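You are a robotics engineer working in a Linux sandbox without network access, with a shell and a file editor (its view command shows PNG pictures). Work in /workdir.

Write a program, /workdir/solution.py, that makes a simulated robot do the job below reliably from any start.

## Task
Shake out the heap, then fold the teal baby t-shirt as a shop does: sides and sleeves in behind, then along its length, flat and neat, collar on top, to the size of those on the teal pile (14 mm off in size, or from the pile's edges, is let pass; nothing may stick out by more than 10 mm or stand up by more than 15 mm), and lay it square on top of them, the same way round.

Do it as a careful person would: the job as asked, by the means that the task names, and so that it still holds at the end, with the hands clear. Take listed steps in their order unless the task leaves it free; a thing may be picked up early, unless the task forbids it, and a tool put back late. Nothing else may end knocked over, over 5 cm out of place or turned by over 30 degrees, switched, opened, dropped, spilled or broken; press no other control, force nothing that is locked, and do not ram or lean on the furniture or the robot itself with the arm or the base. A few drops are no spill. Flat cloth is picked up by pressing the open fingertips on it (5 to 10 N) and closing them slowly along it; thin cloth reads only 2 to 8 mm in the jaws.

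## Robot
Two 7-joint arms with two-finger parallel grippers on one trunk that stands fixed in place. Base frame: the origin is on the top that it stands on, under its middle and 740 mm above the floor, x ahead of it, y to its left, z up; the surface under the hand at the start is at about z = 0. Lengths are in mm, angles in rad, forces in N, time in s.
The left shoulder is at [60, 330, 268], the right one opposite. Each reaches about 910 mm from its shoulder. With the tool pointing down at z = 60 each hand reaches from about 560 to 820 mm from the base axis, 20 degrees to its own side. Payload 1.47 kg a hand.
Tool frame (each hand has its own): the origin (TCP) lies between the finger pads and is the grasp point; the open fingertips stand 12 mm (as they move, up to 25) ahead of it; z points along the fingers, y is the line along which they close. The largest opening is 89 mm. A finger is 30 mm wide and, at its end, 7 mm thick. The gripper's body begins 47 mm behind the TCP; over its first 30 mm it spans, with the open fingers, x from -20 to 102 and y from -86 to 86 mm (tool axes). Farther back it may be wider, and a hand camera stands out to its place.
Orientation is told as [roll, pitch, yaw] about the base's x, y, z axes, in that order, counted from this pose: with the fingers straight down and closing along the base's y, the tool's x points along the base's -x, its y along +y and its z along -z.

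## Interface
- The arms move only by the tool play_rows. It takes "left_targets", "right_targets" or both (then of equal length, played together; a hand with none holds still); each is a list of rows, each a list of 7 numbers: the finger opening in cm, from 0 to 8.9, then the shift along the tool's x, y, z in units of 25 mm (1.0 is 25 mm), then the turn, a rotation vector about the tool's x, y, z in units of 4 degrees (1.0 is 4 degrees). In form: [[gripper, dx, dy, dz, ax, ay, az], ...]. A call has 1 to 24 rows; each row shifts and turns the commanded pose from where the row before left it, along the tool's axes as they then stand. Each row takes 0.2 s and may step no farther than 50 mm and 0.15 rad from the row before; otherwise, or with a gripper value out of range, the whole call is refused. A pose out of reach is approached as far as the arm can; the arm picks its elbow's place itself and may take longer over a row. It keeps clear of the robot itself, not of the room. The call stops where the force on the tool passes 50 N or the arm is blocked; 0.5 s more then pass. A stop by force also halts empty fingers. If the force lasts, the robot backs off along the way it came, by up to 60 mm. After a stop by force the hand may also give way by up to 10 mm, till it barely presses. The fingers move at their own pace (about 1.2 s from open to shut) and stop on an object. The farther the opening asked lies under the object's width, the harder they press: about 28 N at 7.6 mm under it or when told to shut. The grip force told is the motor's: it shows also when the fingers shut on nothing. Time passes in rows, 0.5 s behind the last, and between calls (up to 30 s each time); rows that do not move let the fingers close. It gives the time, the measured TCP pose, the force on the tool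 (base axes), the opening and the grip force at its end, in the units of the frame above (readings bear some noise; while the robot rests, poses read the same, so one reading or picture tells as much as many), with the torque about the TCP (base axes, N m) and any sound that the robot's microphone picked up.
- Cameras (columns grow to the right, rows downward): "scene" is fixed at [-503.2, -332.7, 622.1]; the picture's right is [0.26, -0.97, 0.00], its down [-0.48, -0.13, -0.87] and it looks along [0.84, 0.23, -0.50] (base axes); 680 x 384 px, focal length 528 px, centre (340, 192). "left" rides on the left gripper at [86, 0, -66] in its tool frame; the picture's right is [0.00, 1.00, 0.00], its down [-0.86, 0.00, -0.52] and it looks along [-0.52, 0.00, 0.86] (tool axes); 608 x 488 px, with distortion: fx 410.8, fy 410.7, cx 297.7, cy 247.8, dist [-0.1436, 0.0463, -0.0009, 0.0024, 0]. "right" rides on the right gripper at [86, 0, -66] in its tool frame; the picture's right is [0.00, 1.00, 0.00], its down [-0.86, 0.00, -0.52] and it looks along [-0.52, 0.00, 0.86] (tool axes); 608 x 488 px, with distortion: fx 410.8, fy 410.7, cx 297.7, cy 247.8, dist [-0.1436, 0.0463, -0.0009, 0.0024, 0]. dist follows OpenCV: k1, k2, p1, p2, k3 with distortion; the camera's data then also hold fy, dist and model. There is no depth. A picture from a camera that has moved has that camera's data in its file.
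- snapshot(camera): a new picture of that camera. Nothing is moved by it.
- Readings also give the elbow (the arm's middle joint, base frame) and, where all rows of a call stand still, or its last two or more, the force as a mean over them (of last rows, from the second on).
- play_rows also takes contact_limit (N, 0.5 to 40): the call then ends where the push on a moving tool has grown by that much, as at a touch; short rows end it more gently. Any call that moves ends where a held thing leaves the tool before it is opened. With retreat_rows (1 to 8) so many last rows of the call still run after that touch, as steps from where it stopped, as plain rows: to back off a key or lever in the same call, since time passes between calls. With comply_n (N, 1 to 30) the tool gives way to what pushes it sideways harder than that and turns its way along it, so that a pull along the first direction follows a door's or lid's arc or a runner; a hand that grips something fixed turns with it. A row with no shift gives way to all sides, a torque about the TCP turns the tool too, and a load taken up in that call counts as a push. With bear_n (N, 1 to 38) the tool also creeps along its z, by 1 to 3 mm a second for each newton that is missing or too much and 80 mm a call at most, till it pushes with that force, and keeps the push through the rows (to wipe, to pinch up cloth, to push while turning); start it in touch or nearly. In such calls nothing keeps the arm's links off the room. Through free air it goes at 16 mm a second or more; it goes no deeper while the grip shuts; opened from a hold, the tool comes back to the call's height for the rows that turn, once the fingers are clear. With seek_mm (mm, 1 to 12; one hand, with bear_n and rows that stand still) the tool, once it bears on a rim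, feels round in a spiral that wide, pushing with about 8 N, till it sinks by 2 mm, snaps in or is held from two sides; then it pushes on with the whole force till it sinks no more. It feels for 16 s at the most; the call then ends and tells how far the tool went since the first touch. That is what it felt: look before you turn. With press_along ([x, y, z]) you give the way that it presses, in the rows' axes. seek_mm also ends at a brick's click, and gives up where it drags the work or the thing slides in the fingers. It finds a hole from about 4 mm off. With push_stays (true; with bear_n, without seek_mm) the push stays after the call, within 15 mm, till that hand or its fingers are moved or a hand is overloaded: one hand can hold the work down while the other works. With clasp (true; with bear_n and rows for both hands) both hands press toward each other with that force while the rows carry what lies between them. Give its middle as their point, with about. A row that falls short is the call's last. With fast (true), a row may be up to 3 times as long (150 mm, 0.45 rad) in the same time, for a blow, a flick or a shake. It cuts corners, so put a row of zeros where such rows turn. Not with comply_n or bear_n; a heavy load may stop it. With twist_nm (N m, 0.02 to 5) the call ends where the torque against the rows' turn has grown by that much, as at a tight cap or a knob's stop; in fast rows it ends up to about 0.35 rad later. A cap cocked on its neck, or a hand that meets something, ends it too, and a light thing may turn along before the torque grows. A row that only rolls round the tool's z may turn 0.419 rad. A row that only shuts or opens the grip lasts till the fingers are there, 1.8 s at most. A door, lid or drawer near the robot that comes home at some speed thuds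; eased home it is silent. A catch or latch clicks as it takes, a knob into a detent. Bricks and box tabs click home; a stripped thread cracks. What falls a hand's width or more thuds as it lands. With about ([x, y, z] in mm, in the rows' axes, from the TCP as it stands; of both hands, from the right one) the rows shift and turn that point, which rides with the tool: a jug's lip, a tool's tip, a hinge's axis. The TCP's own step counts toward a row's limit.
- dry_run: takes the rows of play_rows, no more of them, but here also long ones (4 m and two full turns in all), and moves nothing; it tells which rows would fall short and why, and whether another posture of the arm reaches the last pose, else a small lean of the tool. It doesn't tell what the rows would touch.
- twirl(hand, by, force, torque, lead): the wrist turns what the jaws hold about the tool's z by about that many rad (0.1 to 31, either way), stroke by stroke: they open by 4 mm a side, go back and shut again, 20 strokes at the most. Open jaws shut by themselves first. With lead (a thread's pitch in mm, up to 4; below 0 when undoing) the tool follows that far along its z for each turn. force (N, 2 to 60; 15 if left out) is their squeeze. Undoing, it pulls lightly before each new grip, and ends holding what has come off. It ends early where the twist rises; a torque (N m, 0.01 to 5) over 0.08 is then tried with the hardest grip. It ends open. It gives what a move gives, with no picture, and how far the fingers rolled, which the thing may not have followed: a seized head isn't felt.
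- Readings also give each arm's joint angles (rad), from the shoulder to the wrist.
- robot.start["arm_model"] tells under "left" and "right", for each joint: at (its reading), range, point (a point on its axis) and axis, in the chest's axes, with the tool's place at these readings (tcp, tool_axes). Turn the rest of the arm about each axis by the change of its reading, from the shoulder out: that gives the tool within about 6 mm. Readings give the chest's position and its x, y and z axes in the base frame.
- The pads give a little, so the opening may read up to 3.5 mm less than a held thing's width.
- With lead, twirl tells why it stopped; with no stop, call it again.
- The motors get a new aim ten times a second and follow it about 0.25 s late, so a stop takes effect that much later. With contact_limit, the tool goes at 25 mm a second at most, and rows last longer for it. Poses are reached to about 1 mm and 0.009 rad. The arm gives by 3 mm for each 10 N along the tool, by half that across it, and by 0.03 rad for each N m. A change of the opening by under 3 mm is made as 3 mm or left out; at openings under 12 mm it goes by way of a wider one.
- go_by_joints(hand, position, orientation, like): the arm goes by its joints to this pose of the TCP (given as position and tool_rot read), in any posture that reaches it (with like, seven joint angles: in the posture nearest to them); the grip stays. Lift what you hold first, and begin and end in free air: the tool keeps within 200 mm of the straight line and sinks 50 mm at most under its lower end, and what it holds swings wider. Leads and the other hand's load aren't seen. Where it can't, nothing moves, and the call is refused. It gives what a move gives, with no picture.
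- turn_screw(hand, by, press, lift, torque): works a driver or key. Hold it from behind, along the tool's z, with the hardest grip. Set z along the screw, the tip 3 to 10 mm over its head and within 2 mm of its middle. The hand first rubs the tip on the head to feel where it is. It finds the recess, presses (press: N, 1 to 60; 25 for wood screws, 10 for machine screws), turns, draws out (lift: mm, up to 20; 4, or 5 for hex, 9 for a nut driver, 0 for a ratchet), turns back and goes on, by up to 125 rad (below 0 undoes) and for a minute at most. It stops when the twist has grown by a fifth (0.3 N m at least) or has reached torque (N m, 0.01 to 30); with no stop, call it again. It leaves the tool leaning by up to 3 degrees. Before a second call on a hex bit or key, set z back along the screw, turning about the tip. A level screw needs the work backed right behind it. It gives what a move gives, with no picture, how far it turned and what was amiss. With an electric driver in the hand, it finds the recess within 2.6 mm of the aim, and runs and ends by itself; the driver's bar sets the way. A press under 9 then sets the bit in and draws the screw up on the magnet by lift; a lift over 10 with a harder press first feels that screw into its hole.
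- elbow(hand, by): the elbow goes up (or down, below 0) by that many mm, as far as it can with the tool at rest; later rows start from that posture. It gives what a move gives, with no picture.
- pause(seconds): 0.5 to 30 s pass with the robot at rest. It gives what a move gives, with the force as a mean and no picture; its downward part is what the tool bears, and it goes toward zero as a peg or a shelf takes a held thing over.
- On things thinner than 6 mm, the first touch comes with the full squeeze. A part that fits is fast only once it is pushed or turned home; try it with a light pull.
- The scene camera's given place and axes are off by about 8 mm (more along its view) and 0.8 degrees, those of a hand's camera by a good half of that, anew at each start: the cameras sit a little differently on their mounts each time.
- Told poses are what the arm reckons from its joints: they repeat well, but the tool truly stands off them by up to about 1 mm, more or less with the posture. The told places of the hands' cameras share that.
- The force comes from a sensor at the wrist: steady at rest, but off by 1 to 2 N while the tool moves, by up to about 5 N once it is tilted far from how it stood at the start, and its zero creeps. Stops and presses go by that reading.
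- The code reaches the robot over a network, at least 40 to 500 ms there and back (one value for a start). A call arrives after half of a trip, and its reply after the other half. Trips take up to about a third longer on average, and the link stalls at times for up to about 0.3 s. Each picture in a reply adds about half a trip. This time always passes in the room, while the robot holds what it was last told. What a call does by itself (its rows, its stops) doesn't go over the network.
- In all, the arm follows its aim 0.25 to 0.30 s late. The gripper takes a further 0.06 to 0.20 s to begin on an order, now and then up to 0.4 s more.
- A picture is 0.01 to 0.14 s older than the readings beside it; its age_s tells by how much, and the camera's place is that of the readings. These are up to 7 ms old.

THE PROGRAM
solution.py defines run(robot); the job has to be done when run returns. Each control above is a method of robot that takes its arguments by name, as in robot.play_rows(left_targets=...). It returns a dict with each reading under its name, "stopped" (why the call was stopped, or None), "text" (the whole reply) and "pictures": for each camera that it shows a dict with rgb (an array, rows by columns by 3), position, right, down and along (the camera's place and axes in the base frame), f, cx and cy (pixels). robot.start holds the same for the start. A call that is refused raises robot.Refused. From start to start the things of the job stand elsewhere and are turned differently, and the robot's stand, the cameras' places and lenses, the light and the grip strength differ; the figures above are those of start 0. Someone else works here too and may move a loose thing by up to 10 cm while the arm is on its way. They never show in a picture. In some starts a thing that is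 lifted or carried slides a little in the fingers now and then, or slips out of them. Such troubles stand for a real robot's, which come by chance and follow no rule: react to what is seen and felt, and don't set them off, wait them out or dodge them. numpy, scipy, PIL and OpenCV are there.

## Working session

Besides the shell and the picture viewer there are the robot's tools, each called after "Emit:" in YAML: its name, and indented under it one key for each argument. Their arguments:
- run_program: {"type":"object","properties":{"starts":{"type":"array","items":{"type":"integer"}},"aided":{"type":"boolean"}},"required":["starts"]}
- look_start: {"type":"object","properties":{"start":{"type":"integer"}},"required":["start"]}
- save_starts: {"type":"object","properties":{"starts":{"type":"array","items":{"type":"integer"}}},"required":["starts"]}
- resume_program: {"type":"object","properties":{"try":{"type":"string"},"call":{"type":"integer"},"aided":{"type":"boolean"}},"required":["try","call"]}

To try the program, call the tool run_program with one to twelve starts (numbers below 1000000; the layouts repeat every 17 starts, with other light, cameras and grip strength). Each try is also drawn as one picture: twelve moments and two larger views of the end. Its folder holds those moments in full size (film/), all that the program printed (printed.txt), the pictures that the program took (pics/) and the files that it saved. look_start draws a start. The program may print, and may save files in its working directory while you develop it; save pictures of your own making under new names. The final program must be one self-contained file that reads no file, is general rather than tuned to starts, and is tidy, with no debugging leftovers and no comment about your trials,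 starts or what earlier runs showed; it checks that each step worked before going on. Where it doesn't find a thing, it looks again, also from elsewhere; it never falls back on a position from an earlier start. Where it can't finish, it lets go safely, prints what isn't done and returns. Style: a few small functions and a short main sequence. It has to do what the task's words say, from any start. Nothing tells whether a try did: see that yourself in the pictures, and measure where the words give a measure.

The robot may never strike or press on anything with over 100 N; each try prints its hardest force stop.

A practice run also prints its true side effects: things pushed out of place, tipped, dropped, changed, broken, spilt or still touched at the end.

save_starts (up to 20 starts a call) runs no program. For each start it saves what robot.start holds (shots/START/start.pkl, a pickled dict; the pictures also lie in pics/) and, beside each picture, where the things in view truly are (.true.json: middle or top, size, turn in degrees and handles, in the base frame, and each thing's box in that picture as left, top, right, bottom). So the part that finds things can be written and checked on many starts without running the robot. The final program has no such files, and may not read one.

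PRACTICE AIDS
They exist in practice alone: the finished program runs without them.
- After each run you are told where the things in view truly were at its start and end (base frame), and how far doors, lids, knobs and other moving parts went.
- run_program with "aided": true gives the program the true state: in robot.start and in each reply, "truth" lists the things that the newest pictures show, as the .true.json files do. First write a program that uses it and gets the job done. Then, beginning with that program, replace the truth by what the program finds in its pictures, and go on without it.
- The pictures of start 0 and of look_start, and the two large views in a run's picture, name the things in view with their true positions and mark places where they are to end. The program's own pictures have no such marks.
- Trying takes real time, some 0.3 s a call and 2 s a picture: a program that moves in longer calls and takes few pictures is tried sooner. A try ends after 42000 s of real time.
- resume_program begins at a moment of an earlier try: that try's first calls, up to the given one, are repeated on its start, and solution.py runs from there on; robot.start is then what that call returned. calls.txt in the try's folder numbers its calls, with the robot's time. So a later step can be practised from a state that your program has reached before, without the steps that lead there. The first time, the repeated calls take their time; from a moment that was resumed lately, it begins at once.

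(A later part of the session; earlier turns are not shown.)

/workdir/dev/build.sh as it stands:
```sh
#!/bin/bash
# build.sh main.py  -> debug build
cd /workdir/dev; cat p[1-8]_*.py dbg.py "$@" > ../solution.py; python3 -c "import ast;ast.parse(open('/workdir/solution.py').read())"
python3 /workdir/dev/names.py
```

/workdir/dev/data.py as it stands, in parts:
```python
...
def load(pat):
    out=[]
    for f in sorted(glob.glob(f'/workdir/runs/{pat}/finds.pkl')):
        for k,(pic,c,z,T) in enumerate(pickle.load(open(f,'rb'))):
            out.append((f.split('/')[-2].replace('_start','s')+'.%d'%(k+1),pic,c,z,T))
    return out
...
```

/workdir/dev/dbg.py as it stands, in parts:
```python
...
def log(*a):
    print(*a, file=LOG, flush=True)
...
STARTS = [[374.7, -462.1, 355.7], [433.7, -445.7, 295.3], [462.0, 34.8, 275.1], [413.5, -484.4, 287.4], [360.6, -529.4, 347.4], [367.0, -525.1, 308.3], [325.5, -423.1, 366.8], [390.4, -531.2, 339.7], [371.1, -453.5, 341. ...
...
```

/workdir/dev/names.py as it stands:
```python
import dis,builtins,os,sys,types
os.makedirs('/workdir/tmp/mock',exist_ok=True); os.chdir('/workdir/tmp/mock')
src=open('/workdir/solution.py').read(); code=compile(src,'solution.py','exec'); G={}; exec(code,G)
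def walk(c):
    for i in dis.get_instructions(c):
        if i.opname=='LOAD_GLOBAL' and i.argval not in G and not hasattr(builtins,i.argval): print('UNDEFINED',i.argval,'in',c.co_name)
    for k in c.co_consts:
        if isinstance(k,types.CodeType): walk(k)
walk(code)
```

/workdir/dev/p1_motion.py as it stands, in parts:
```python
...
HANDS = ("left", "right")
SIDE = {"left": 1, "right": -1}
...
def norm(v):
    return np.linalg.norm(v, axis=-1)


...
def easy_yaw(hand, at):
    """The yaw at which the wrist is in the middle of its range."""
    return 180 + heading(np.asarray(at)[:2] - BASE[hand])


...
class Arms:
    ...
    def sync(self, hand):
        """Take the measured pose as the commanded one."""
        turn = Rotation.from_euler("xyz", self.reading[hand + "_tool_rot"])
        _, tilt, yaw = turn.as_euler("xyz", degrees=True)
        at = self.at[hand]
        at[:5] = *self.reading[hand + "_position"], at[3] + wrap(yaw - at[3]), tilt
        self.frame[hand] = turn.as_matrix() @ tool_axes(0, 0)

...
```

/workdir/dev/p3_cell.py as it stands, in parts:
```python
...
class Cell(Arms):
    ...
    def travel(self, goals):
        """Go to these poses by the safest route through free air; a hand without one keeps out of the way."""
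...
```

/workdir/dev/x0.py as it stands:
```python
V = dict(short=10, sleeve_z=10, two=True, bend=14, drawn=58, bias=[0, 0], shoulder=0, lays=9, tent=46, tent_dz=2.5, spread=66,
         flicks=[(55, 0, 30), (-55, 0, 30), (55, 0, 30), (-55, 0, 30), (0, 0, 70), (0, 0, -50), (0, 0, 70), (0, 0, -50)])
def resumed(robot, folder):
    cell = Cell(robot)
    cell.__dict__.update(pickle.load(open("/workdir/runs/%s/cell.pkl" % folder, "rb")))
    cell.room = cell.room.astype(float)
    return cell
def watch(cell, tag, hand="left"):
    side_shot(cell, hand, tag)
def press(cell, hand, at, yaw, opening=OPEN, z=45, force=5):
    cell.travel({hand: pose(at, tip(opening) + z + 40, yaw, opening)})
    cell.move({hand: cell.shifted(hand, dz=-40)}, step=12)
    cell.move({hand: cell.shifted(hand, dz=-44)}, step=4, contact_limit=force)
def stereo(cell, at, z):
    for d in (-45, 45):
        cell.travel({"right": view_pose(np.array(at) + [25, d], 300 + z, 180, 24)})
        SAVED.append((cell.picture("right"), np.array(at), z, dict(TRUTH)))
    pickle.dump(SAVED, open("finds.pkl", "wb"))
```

View /workdir/tmp/t.png

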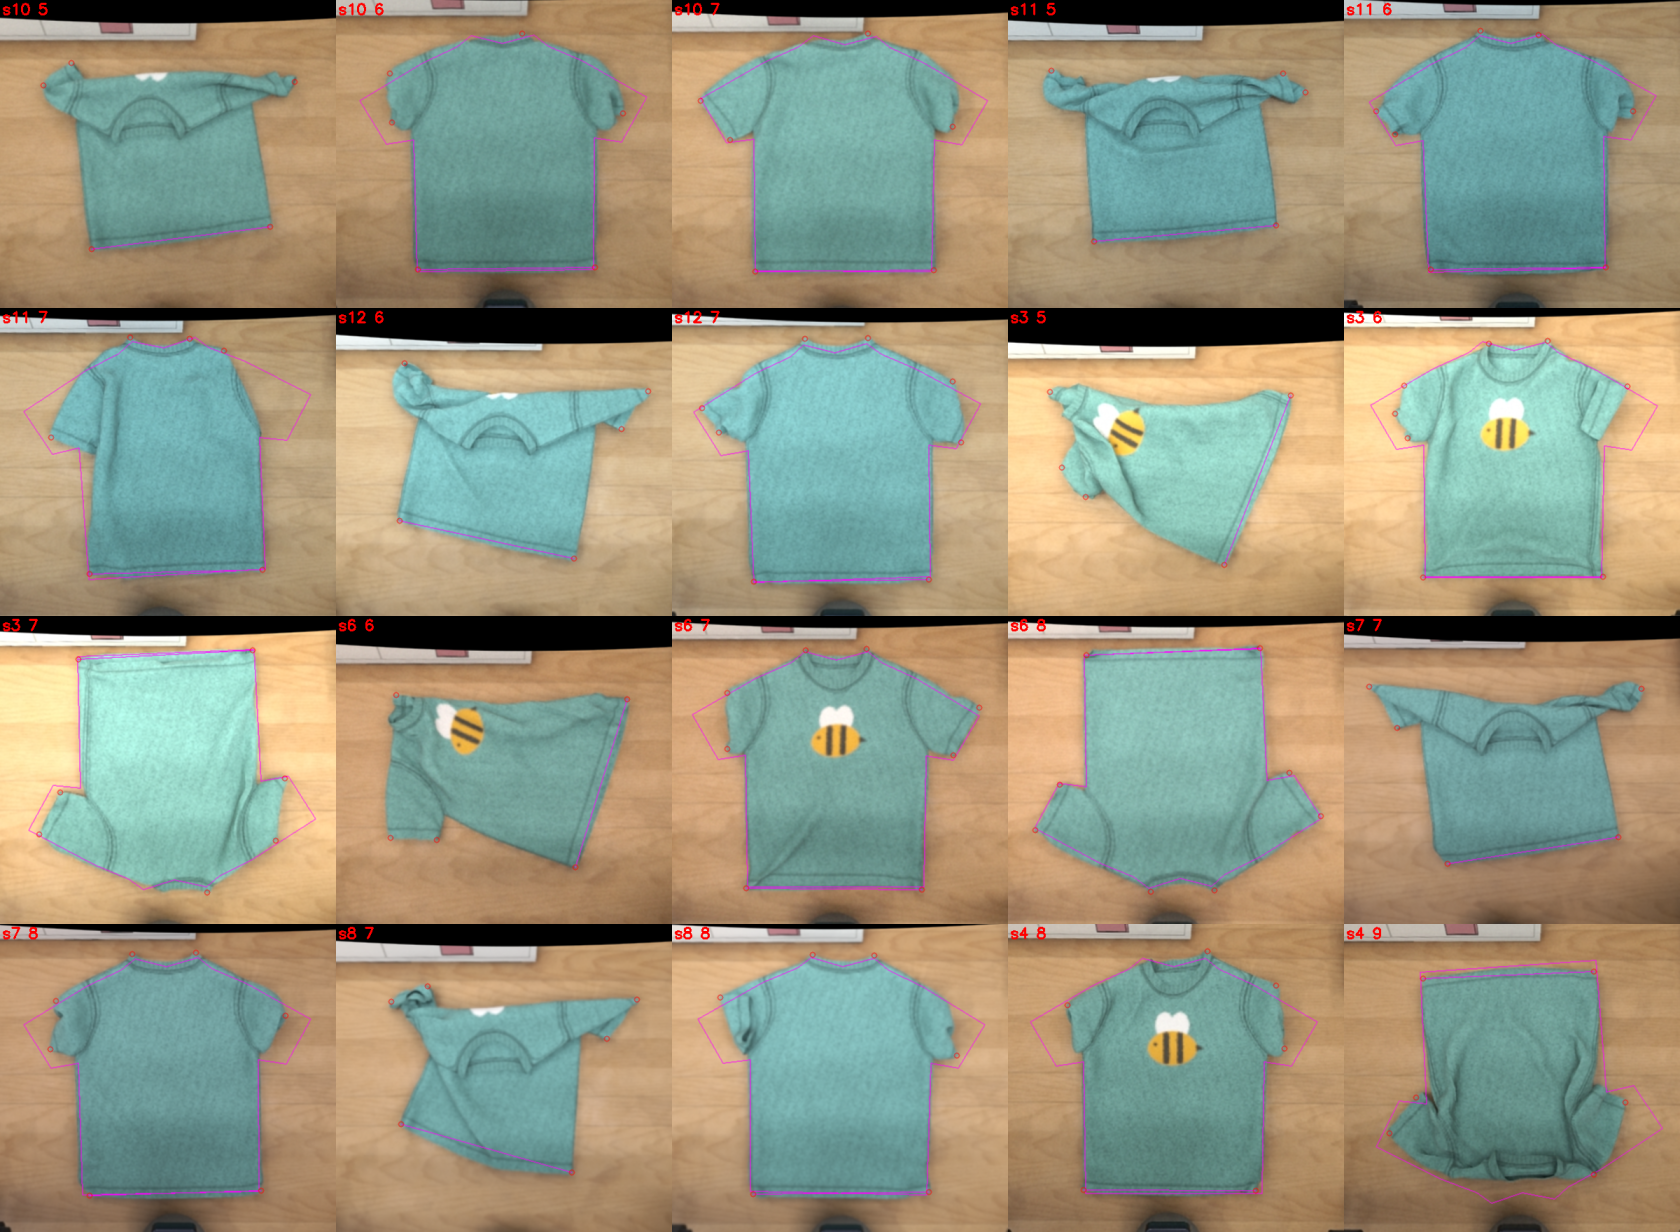

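```bash
cd /workdir; grep -n "  mv" runs/026_start9/log.txt | tail -30 | cut -c1-190; grep SETBACK runs/026_start9/log.txt runs/026_start14/log.txt runs/026_start7/log.txt runs/026_start6/log.txt| cut -c1-1300; python3 - <<'E'
import pickle
s=pickle.load(open('/workdir/shots/9/start.pkl','rb'))
for h in ('left','right'):
    print(h, s['arm_model'][h])
E
```

```text
46:  mv t=67.3 real=502 l cmd[243, 217, 131, 85, -4, 30] got[244, 218, 133] yaw85 w29.6 F[0, 0, 0] r cmd[213, -112, 131, 265, 0, 30] got[213, -113, 130] yaw-95 w29.6 F[0, 0, 0] 
47:  mv t=72.6 real=627 r cmd[213, -112, 25, 265, 0, 0] got[214, -111, 27] yaw-95 w3.1 F[0, -1, 7] l cmd[243, 217, 26, 85, -4, 0] got[247, 216, 30] yaw85 w6.1 F[0, 0, 11] 
48:  mv t=75.9 real=724 r cmd[256, -166, 355, 270, 0, 0] got[256, -166, 355] yaw-90 w3.1 F[0, 0, 0] l cmd[256, 166, 355, 90, 0, 0] got[256, 167, 355] yaw90 w4.8 F[0, 0, 0] 
49:  mv t=78.8 real=814 r cmd[256, -166, 355, 270, 0, 0] got[256, -166, 355] yaw-90 w3.1 F[0, 0, 0] l cmd[256, 166, 355, 90, 0, 0] got[257, 167, 356] yaw90 w4.8 F[0, 0, 0] 
50:  mv t=81.9 real=906 r cmd[386, -166, 31, 270, 0, 0] got[385, -166, 31] yaw-90 w3.1 F[0, 0, 1] l cmd[386, 166, 31, 90, 0, 0] got[385, 166, 32] yaw90 w5.2 F[-1, 0, 5] 
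51:  mv t=84.2 real=973 r cmd[386, -166, 31, 270, 0, 35] got[386, -166, 31] yaw-90 w35.3 F[0, 0, 0] l cmd[386, 166, 31, 90, 0, 35] got[384, 166, 34] yaw90 w34.9 F[0, 0, 0] 
52:  mv t=85.7 real=1004 r cmd[386, -166, 141, 270, 0, 35] got[386, -166, 141] yaw-90 w35.3 F[0, 0, 0] l cmd[386, 166, 141, 90, 0, 35] got[386, 168, 142] yaw90 w34.9 F[0, 0, 0] 
53:  mv t=86.9 real=1006 l cmd[386, 166, 280, 90, 0, 35] got[386, 167, 280] yaw90 w34.9 F[0, 0, 0] r cmd[386, -166, 280, 270, 0, 35] got[385, -166, 280] yaw-90 w35.3 F[0, 0, 0] 
54:  mv t=89.4 real=1008 l cmd[198, 0, 429, 180, 20, 89] got[199, 1, 428] yaw-180 w88.8 F[0, 0, 0] r cmd[260, -460, 340, 180, 0, 89] got[261, -460, 340] yaw-180 w88.4 F[0, 0, 0] 
55:  mv t=91.1 real=1010 l cmd[198, 0, 429, 180, 20, 89] got[198, 1, 428] yaw180 w88.8 F[0, 0, 0] r cmd[260, -460, 340, 180, 0, 89] got[260, -461, 340] yaw-180 w88.4 F[0, 0, 0] 
61:  mv t=94.1 real=1014 l cmd[206, 148, 131, 249, 0, 30] got[206, 148, 131] yaw-111 w30.0 F[0, 0, 0] r cmd[183, -84, 131, 99, 0, 30] got[183, -85, 130] yaw99 w29.6 F[0, 0, 0] 
62:  mv t=109.2 real=1262 l cmd[206, 148, 25, 249, 0, 0] got[206, 148, 27] yaw-111 w3.1 F[0, 0, 5] r cmd[183, -84, 25, 99, 0, 0] got[184, -82, 27] yaw99 w3.1 F[2, 0, 6] 
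63:  mv t=112.0 real=1309 l cmd[256, 112, 432, 255, 0, 0] got[256, 112, 433] yaw-105 w3.1 F[0, 0, 0] r cmd[256, -112, 432, 105, 0, 0] got[255, -113, 432] yaw105 w2.7 F[0, 0, 0] 
64:  mv t=115.0 real=1356 l cmd[256, 112, 432, 255, 0, 0] got[256, 112, 433] yaw-105 w3.1 F[0, 0, 0] r cmd[256, -112, 432, 105, 0, 0] got[255, -113, 432] yaw105 w2.7 F[0, 0, 0] 
65:  mv t=118.7 real=1416 l cmd[394, 112, 31, 255, 0, 0] got[394, 112, 32] yaw-105 w3.1 F[0, 0, 0] r cmd[394, -112, 31, 105, 0, 0] got[393, -112, 31] yaw105 w3.1 F[0, -1, 2] 
66:  mv t=120.2 real=1439 l cmd[394, 112, 31, 255, 0, 35] got[394, 113, 32] yaw-105 w35.3 F[0, 0, 0] r cmd[394, -112, 31, 105, 0, 35] got[394, -112, 31] yaw105 w35.3 F[0, 0, 0] 
67:  mv t=121.7 real=1456 l cmd[394, 112, 141, 255, 0, 35] got[394, 112, 142] yaw-105 w35.3 F[0, 0, 0] r cmd[394, -112, 141, 105, 0, 35] got[394, -112, 141] yaw105 w35.3 F[0, 0, 0] 
68:  mv t=123.0 real=1460 l cmd[394, 112, 280, 255, 0, 35] got[394, 113, 281] yaw-105 w35.3 F[0, 1, 0] r cmd[394, -112, 280, 105, 0, 35] got[394, -112, 280] yaw105 w35.3 F[0, 0, 0] 
69:  mv t=125.7 real=1462 l cmd[198, 0, 429, 180, 20, 89] got[199, 0, 428] yaw-180 w88.8 F[0, 0, 0] r cmd[260, -460, 340, 180, 0, 89] got[261, -461, 341] yaw-180 w88.8 F[0, 0, 0] 
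70:  mv t=127.4 real=1463 l cmd[198, 0, 429, 180, 20, 89] got[198, 0, 429] yaw-180 w88.8 F[0, 0, 0] r cmd[260, -460, 340, 180, 0, 89] got[261, -461, 341] yaw-180 w88.8 F[0, 0, 0] 
76:  mv t=130.5 real=1468 l cmd[409, 111, 280, 269, 0, 30] got[410, 111, 281] yaw-91 w30.0 F[0, 0, 0] r cmd[406, -110, 280, 89, 0, 30] got[405, -110, 280] yaw89 w30.0 F[0, 0, 0] 
77:  mv t=131.6 real=1469 l cmd[409, 111, 131, 269, 0, 30] got[409, 111, 132] yaw-91 w30.0 F[0, 1, -1] r cmd[406, -110, 131, 89, 0, 30] got[405, -109, 131] yaw89 w30.0 F[0, 0, 0] 
78:  mv t=146.0 real=1690 r cmd[406, -110, 25, 89, 0, 0] got[406, -109, 27] yaw89 w4.0 F[-1, 0, 6] l cmd[409, 111, 25, 269, 0, 0] got[409, 111, 27] yaw-91 w4.0 F[0, 0, 3] 
79:  mv t=148.9 real=1752 r cmd[256, -112, 432, 90, 0, 0] got[255, -113, 432] yaw90 w3.6 F[0, 0, 0] l cmd[256, 112, 432, 270, 0, 0] got[256, 112, 432] yaw-90 w3.6 F[0, 0, 0] 
80:  mv t=154.3 real=1862 r cmd[98, -112, 31, 90, 0, 0] got[98, -114, 31] yaw90 w3.6 F[1, 0, 1] l cmd[98, 112, 31, 270, 0, 0] got[99, 113, 32] yaw-90 w4.0 F[0, 0, 1] 
81:  mv t=155.8 real=1887 r cmd[98, -112, 31, 90, 0, 35] got[98, -113, 31] yaw90 w34.9 F[0, 0, 0] l cmd[98, 112, 31, 270, 0, 35] got[99, 113, 32] yaw-90 w34.9 F[0, 0, 0] 
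82:  mv t=157.1 real=1901 r cmd[98, -112, 141, 90, 0, 35] got[97, -114, 140] yaw90 w34.9 F[0, 0, 1] l cmd[98, 112, 141, 270, 0, 35] got[99, 113, 141] yaw-90 w34.9 F[0, 1, 0] 
83:  mv t=159.9 real=1904 l cmd[198, 0, 429, 180, 20, 89] got[198, 0, 428] yaw180 w88.8 F[0, 0, 0] r cmd[260, -460, 340, 180, 0, 89] got[260, -461, 340] yaw-180 w88.8 F[0, 0, 0] 
90:  mv t=165.0 real=1910 l cmd[119, 125, 132, -1, 8, 28] got[120, 125, 132] yaw-1 w27.9 F[0, 0, 0] r cmd[297, 168, 131, 179, 0, 28] got[332, 127, 143] yaw179 w27.9 F[0, 0, 0] 
92:  mv t=166.1 real=1911 l cmd[119, 125, 132, -1, 8, 28] got[120, 125, 132] yaw-1 w27.9 F[0, 0, 0] r cmd[297, 168, 131, 179, 0, 28] got[330, 128, 142] yaw179 w27.9 F[0, 0, 0] 
runs/026_start9/log.txt:  SETBACK the right hand fell short by 56 mm | time_s: 165.0 left_position: [120.3, 124.9, 132.5] left_tool_rot: [0.002, 0.14, -0.014] left_ft_force: [0.1, 0.3, 0.2] left_wrist_torque: [-0.03, 0.01, 0.0] left_gripper_width: 27.9 left_finger_force: 0.1 left_joint angles: [1.934, -1.096, -0.826, 2.936, -0.616, 1.222, -1.431] left_elbow: [182.7, 545.0, 433.2] right_position: [332.4, 127.0, 143.0] right_tool_rot: [-0.004, 0.003, 3.126] right_ft_force: [0.1, 0.0, 0.0] right_wrist_torque: [0.03, 0.01, -0.01] right_gripper_width: 27.9 right_finger_force: 0.2 right_joint angles: [3.058, -1.054, -1.613, 1.841, -1.084, 1.4, 1.719] right_elbow: [318.9, -298.8, 411.0] right hand out of reach, approached as far as the arm can: row 11 (row 11: joint 1 at its end (1 is at the shoulder); short by 56.0 mm and 0.0 rad) left joints allow a turn about the tool's z of: [2.094, -6.109] right joints allow a turn about the tool's z of: [1.222, -4.712] chest [1.934, -1.096, -0.826, 2.936, -0.616, 1.222, -1.431] [3.058, -1.054, -1.613, 1.841, -1.084, 1.4, 1.719]
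runs/026_start9/log.txt:  SETBACK the right hand fell short by 54 mm | time_s: 166.1 left_position: [120.2, 125.0, 132.4] left_tool_rot: [0.004, 0.14, -0.014] left_ft_force: [0.3, 0.3, 0.1] left_wrist_torque: [-0.04, 0.04, 0.0] left_gripper_width: 27.9 left_finger_force: 0.0 left_joint angles: [1.934, -1.096, -0.826, 2.936, -0.616, 1.222, -1.431] left_elbow: [182.7, 545.0, 433.2] right_position: [330.2, 127.5, 142.4] right_tool_rot: [-0.004, 0.003, 3.126] right_ft_force: [0.2, 0.2, 0.3] right_wrist_torque: [0.0, 0.02, 0.01] right_gripper_width: 27.9 right_finger_force: 0.1 right_joint angles: [3.058, -1.077, -1.597, 1.843, -1.103, 1.415, 1.733] right_elbow: [321.8, -299.2, 406.2] right hand out of reach, approached as far as the arm can: row 2 (row 2: joint 1 at its end (1 is at the shoulder); short by 4.0 mm and 0.0 rad) left joints allow a turn about the tool's z of: [2.094, -6.109] right joints allow a turn about the tool's z of: [1.222, -4.712] chest po [1.934, -1.096, -0.826, 2.936, -0.616, 1.222, -1.431] [3.058, -1.077, -1.597, 1.843, -1.103, 1.415, 1.733]
runs/026_start14/log.txt:  SETBACK the left hand fell short by 81 mm | time_s: 224.8 left_position: [275.9, 115.7, 71.5] left_tool_rot: [0.0, -0.004, -3.12] left_ft_force: [-0.3, 0.1, -0.1] left_wrist_torque: [-0.01, -0.05, 0.0] left_gripper_width: 3.9 left_finger_force: 10.6 left_joint angles: [2.105, -1.161, -1.389, 2.707, -1.229, 1.274, 1.677] left_elbow: [239.0, 532.1, 394.0] left hand out of reach, approached as far as the arm can: row 4 (row 4: the arm would meet the other arm; short by 21.0 mm and 0.0 rad) right_position: [121.7, 88.0, 48.9] right_tool_rot: [-0.004, 0.002, 0.023] right_ft_force: [0.2, 0.0, -0.1] right_wrist_torque: [-0.01, 0.01, 0.0] right_gripper_width: 2.7 right_finger_force: 5.1 right_joint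 angles: [0.024, 1.52, 1.63, 2.293, -1.489, 1.583, -0.843] right_elbow: [350.9, -269.8, 286.0] left joints allow a turn about the tool's z of: [4.712, -2.094] right joints allow a turn about the tool's z of: [3.84, -2.094] chest position: [0.4,  [2.105, -1.161, -1.389, 2.707, -1.229, 1.274, 1.677] [0.024, 1.52, 1.63, 2.293, -1.489, 1.583, -0.843]
runs/026_start7/log.txt:  SETBACK the left hand fell short by 280 mm | time_s: 173.4 left_position: [188.0, 16.7, 387.6] left_tool_rot: [0.002, 0.307, -2.967] left_ft_force: [0.1, 0.3, 0.0] left_wrist_torque: [-0.06, 0.01, 0.0] left_gripper_width: 78.8 left_finger_force: 0.1 left_joint angles: [0.988, -0.515, 0.295, 2.082, -0.161, 1.51, 1.431] left_elbow: [-8.0, 405.9, 548.0] left hand out of reach, approached as far as the arm can: row 1 (row 1: the arm would meet the other arm; short by 12.0 mm and 0.052 rad) right_position: [287.7, -394.9, 303.7] right_tool_rot: [0.0, -0.004, 2.922] right_ft_force: [0.0, -0.4, -0.2] right_wrist_torque: [0.07, -0.01, 0.01] right_gripper_width: 78.8 right_finger_force: 0.0 right_joint angles: [1.641, 1.237, -2.52, 2.438, 0.602, 1.824, -0.883] right_elbow: [72.2, -64.9, 403.9] left joints allow a turn about the tool's z of: [0.175, -0.698] right joints allow a turn about the tool's z of: [0.0, -2.793] chest position: [-0.1, [0.988, -0.515, 0.295, 2.082, -0.161, 1.51, 1.431] [1.641, 1.237, -2.52, 2.438, 0.602, 1.824, -0.883]
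runs/026_start7/log.txt:  SETBACK the left hand fell short by 270 mm | time_s: 175.4 left_position: [185.9, 19.5, 378.1] left_tool_rot: [-0.005, 0.295, -2.929] left_ft_force: [0.2, 0.2, -0.1] left_wrist_torque: [-0.03, 0.02, 0.02] left_gripper_width: 30.4 left_finger_force: 0.0 left_joint angles: [0.981, -0.517, 0.302, 2.101, -0.148, 1.508, 1.468] left_elbow: [-9.0, 405.0, 548.0] left hand out of reach, approached as far as the arm can: row 1 (row 1: the arm would meet the other arm; short by 13.0 mm and 0.052 rad) right_position: [294.1, -366.2, 289.7] right_tool_rot: [-0.001, 0.0, 2.829] right_ft_force: [0.4, -0.4, -0.3] right_wrist_torque: [0.07, 0.04, 0.0] right_gripper_width: 29.6 right_finger_force: 0.1 right_joint angles: [2.114, 1.063, -2.616, 2.515, 0.457, 1.62, -0.417] right_elbow: [-37.9, -116.2, 449.9] left joints allow a turn about the tool's z of: [4.887, -2.618] right joints allow a turn about the tool's z of: [1.222, -3.142] chest position:  [0.981, -0.517, 0.302, 2.101, -0.148, 1.508, 1.468] [2.114, 1.063, -2.616, 2.515, 0.457, 1.62, -0.417]
runs/026_start6/log.txt:  SETBACK stopped in row 9 (left hand): the force on the tool passed its limit at 84 N (the readings are from after the stop); the commanded pose is now the measured one | time_s: 168.6 left_position: [294.9, 147.8, 188.3] left_tool_rot: [0.002, 0.061, -3.129] left_ft_force: [-0.3, -0.3, 0.2] left_wrist_torque: [0.05, -0.04, 0.0] left_gripper_width: 33.6 left_finger_force: 0.0 left_joint angles: [0.958, -0.628, -0.257, 2.707, -0.225, 1.012, 0.874] left_elbow: [-4.8, 445.0, 535.2] right_position: [280.4, 21.8, 171.7] right_tool_rot: [0.014, -0.005, -3.13] right_ft_force: [-1.0, 0.9, -0.4] right_wrist_torque: [-0.1, -0.09, 0.0] right_gripper_width: 28.0 right_finger_force: 0.1 right_joint angles: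 [1.592, -0.119, -0.569, 2.32, -0.082, 0.941, 1.065] right_elbow: [88.0, -320.1, 564.0] left joints allow a turn about the tool's z of: [4.712, -3.142] right joints allow a turn about the tool's z of: [1.92, -4.887] chest position: [-0.3, 0.1, 268.0] chest axes: [[1.0, 0.0001, 0.0], [-0.0001, 1.0, 0.0], [0.0, 0.0, 1.0]] stops so far: 1, the hardest at 84 N stopped in [0.958, -0.628, -0.257, 2.707, -0.225, 1.012, 0.874] [1.592, -0.119, -0.569, 2.32, -0.082, 0.941, 1.065]
left {'at': [0.75695, 0.03124, 0.07278, 1.78512, -0.00262, 1.3254, -2.31169], 'range': [[-3.05433, 3.05433], [-2.02458, 2.05949], [-3.05433, 3.05433], [-0.05236, 3.15905], [-3.05433, 3.05433], [-1.65806, 3.10669], [-3.05433, 3.05433]], 'point': [[60.0, 330.0, 0.0], [60.0, 330.0, 0.0], [66.7, 323.7, 292.9], [102.1, 285.0, 291.3], [339.1, 26.0, 283.2], [339.1, 26.0, 283.2], [390.4, -30.1, 186.2]], 'axis': [[0.0, 0.0, -1.0], [0.6867, 0.7269, 0.0], [-0.0227, 0.0215, -0.9995], [0.7377, 0.6751, -0.0023], [-0.6545, 0.7159, 0.2431], [0.7381, 0.6747, 0.0002], [0.0, -0.0003, 1.0]], 'slides': [False, False, False, False, False, False, False], 'tcp': [390.4, -30.0, 36.4], 'tool_axes': [[-1.0, 0.0003, 0.0], [0.0004, 1.0, 0.0003], [0.0, 0.0003, -1.0]]}
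right {'at': [-1.12417, -0.41469, 0.47735, 2.0382, 0.18762, 1.47707, 2.44102], 'range': [[-3.05433, 3.05433], [-2.02458, 2.05949], [-3.05433, 3.05433], [-0.05236, 3.15905], [-3.05433, 3.05433], [-1.65806, 3.10669], [-3.05433, 3.05433]], 'point': [[60.0, -330.0, 0.0], [60.0, -330.0, 0.0], [9.0, -223.5, 268.2], [49.2, -251.6, 287.0], [324.8, -464.7, 331.0], [324.8, -464.7, 331.0], [383.0, -513.7, 234.0]], 'axis': [[0.0, 0.0, 1.0], [0.9019, 0.4319, 0.0], [-0.174, 0.3634, 0.9152], [0.6195, 0.7628, -0.1851], [0.7617, -0.6412, -0.093], [0.644, 0.765, 0.0007], [0.0009, 0.0001, -1.0]], 'slides': [False, False, False, False, False, False, False], 'tcp': [383.1, -513.7, 84.2], 'tool_axes': [[-1.0, -0.0008, -0.0009], [-0.0008, 1.0, 0.0001], [0.0009, 0.0001, -1.0]]}
```

```bash
cd /workdir/dev; cat > x4.py <<'E'
import re
def run(robot):
    k = int(np.argmin(norm(np.array(STARTS) - robot.start["right_position"])))
    cell = resumed(robot, "026_start%d" % k)
    seq = []
    for line in open("/workdir/runs/026_start%d/log.txt" % k):
        if line.startswith("  mv"):
            g = {dict(l="left", r="right")[h]: np.array(eval(v), float) for h, v in re.findall(r"([lr]) cmd(\[[^\]]*\])", line)}
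            for p in g.values(): p[2] = max(p[2], 150)
            if not seq or any(h not in seq[-1] or norm(g[h][:5] - seq[-1][h][:5]) > 3 for h in g): seq.append(g)
    seq = seq[12:]
    J = lambda h: np.array(cell.reading[h + "_joint angles"])
    def reset(h):
        at = cell.at[h]; easy = easy_yaw(h, at)
        like = [-SIDE[h] * np.radians(easy - 180), 0, 0, 2, 0, 1.4, SIDE[h] * np.radians(at[3] - easy)]
        t = cell.reading["time_s"]; j = J(h)
        try:
            cell.reading = robot.go_by_joints(hand=h, position=list(cell.reading[h + "_position"]), orientation=list(cell.reading[h + "_tool_rot"]), like=[float(v) for v in like])
            log("RESET", h, j.round(2), "->", J(h).round(2), "dt %.1f" % (cell.reading["time_s"] - t), np.round(cell.reading[h + "_position"] - at[:3], 1), cell.reading["text"][-200:].replace("\n", " "))
            cell.sync(h)
        except robot.Refused as e:
            log("REFUSED", h, e)
    for variant in (1, 2):
        log("VARIANT", variant)
        cell.travel({}); [reset(h) for h in HANDS]
        for g in seq:
            try:
                cell.travel(g)
            except Setback as e:
                log("SB", e)
            log("J", *[np.round(J(h)[[0, 1, 2, 4, 6]], 1) for h in HANDS])
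            for h in HANDS:
                if abs(J(h)[2]) > 0.4:
                    if variant == 1:
                        t = cell.reading["time_s"]; j = J(h)
                        cell.reading = robot.elbow(hand=h, by=200)
                        log("ELBOW", h, j.round(2), "->", J(h).round(2), "dt %.1f" % (cell.reading["time_s"] - t), np.round(cell.reading[h + "_position"] - cell.at[h][:3], 1), cell.reading["text"][-200:].replace("\n", " "))
                    elif "left" in g and g["left"][4] > 15:
                        reset(h)
E
./build.sh x0.py x4.py
```

```text
(no output)
```

Emit:
run_program:
  starts: [7,9,14]
  aided: true

```text
start 7: the program ran to its end; ended at 178 s after 92 calls; force stops 0; side effects: none; picture: runs/027_start7/film.png
truly, at the start (base frame, mm): teal baby t-shirt middle [133.0, -106.0, 32.0], its own corners (two of the hem, then the upper outer ends) [[86.0, -141.0, 2.0], [119.0, -129.0, 2.0], [216.0, -157.0, 5.0], [98.0, -33.0, 6.0]], the middle of its top edge [217.0, -61.0, 8.0], 23% lying open; filler leaflet middle [537.0, -670.0, 133.0], turned -90.0 degrees; purple washcloth middle [469.0, -359.0, 28.0], its own corners [[479.0, -351.0, 11.0], [563.0, -323.0, 19.0], [568.0, -302.0, 27.0], [359.0, -298.0, 27.0]], 25% lying open; small wicker basket middle [463.0, -350.0, 35.0], turned -90.0 degrees; box leaflet middle [537.0, 180.0, 133.0], turned -90.0 degrees; folded baby t-shirt middle [167.0, -495.0, 30.0], turned -109.0 degrees; folded baby t-shirt middle [175.0, -500.0, 10.0], turned -112.0 degrees
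truly, at the end (base frame, mm): teal baby t-shirt middle [133.0, -106.0, 32.0], its own corners (two of the hem, then the upper outer ends) [[86.0, -141.0, 2.0], [119.0, -129.0, 2.0], [216.0, -157.0, 5.0], [98.0, -33.0, 6.0]], the middle of its top edge [217.0, -61.0, 8.0], 23% lying open; box leaflet middle [537.0, 180.0, 133.0], turned -90.0 degrees; folded baby t-shirt middle [167.0, -495.0, 30.0], turned -109.0 degrees; folded baby t-shirt middle [175.0, -500.0, 10.0], turned -112.0 degrees; small wicker basket middle [463.0, -350.0, 35.0], turned -90.0 degrees; purple washcloth middle [469.0, -359.0, 28.0], its own corners [[479.0, -351.0, 11.0], [563.0, -323.0, 19.0], [568.0, -302.0, 27.0], [359.0, -298.0, 27.0]], 25% lying open

start 9: the program ran to its end; ended at 143 s after 75 calls; force stops 0; side effects: none; picture: runs/027_start9/film.png
truly, at the start (base frame, mm): teal baby t-shirt middle [133.0, -106.0, 32.0], its own corners (two of the hem, then the upper outer ends) [[86.0, -142.0, 2.0], [119.0, -129.0, 2.0], [216.0, -157.0, 5.0], [98.0, -33.0, 6.0]], the middle of its top edge [217.0, -61.0, 8.0], 23% lying open; box leaflet middle [537.0, 180.0, 133.0], turned -90.0 degrees; filler leaflet middle [537.0, -670.0, 133.0], turned -90.0 degrees; folded baby t-shirt middle [222.0, -595.0, 30.0], turned -64.0 degrees; purple washcloth middle [469.0, -359.0, 28.0], its own corners [[479.0, -351.0, 11.0], [563.0, -323.0, 19.0], [568.0, -302.0, 27.0], [359.0, -298.0, 27.0]], 25% lying open; small wicker basket middle [463.0, -350.0, 35.0], turned -90.0 degrees; folded baby t-shirt middle [227.0, -583.0, 10.0], turned -67.0 degrees
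truly, at the end (base frame, mm): teal baby t-shirt middle [133.0, -106.0, 32.0], its own corners (two of the hem, then the upper outer ends) [[86.0, -142.0, 2.0], [119.0, -129.0, 2.0], [216.0, -157.0, 5.0], [98.0, -33.0, 6.0]], the middle of its top edge [217.0, -61.0, 8.0], 23% lying open; box leaflet middle [537.0, 180.0, 133.0], turned -90.0 degrees

start 14: the program ran to its end; ended at 207 s after 118 calls; force stops 0; side effects: none; picture: runs/027_start14/film.png
truly, at the start (base frame, mm): teal baby t-shirt middle [133.0, -106.0, 32.0], its own corners (two of the hem, then the upper outer ends) [[86.0, -142.0, 2.0], [119.0, -129.0, 2.0], [216.0, -157.0, 5.0], [98.0, -33.0, 6.0]], the middle of its top edge [217.0, -61.0, 8.0], 23% lying open; filler leaflet middle [537.0, -670.0, 133.0], turned -90.0 degrees; purple washcloth middle [469.0, -359.0, 28.0], its own corners [[479.0, -351.0, 11.0], [563.0, -323.0, 19.0], [568.0, -302.0, 27.0], [359.0, -298.0, 27.0]], 25% lying open; small wicker basket middle [463.0, -350.0, 35.0], turned -90.0 degrees; folded baby t-shirt middle [212.0, -564.0, 30.0], turned -92.0 degrees; folded baby t-shirt middle [220.0, -564.0, 10.0], turned -94.0 degrees; box leaflet middle [537.0, 180.0, 133.0], turned -90.0 degrees
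truly, at the end (base frame, mm): teal baby t-shirt middle [133.0, -106.0, 32.0], its own corners (two of the hem, then the upper outer ends) [[86.0, -142.0, 2.0], [119.0, -129.0, 2.0], [216.0, -157.0, 5.0], [98.0, -33.0, 6.0]], the middle of its top edge [217.0, -61.0, 8.0], 23% lying open; box leaflet middle [537.0, 180.0, 133.0], turned -90.0 degrees
```

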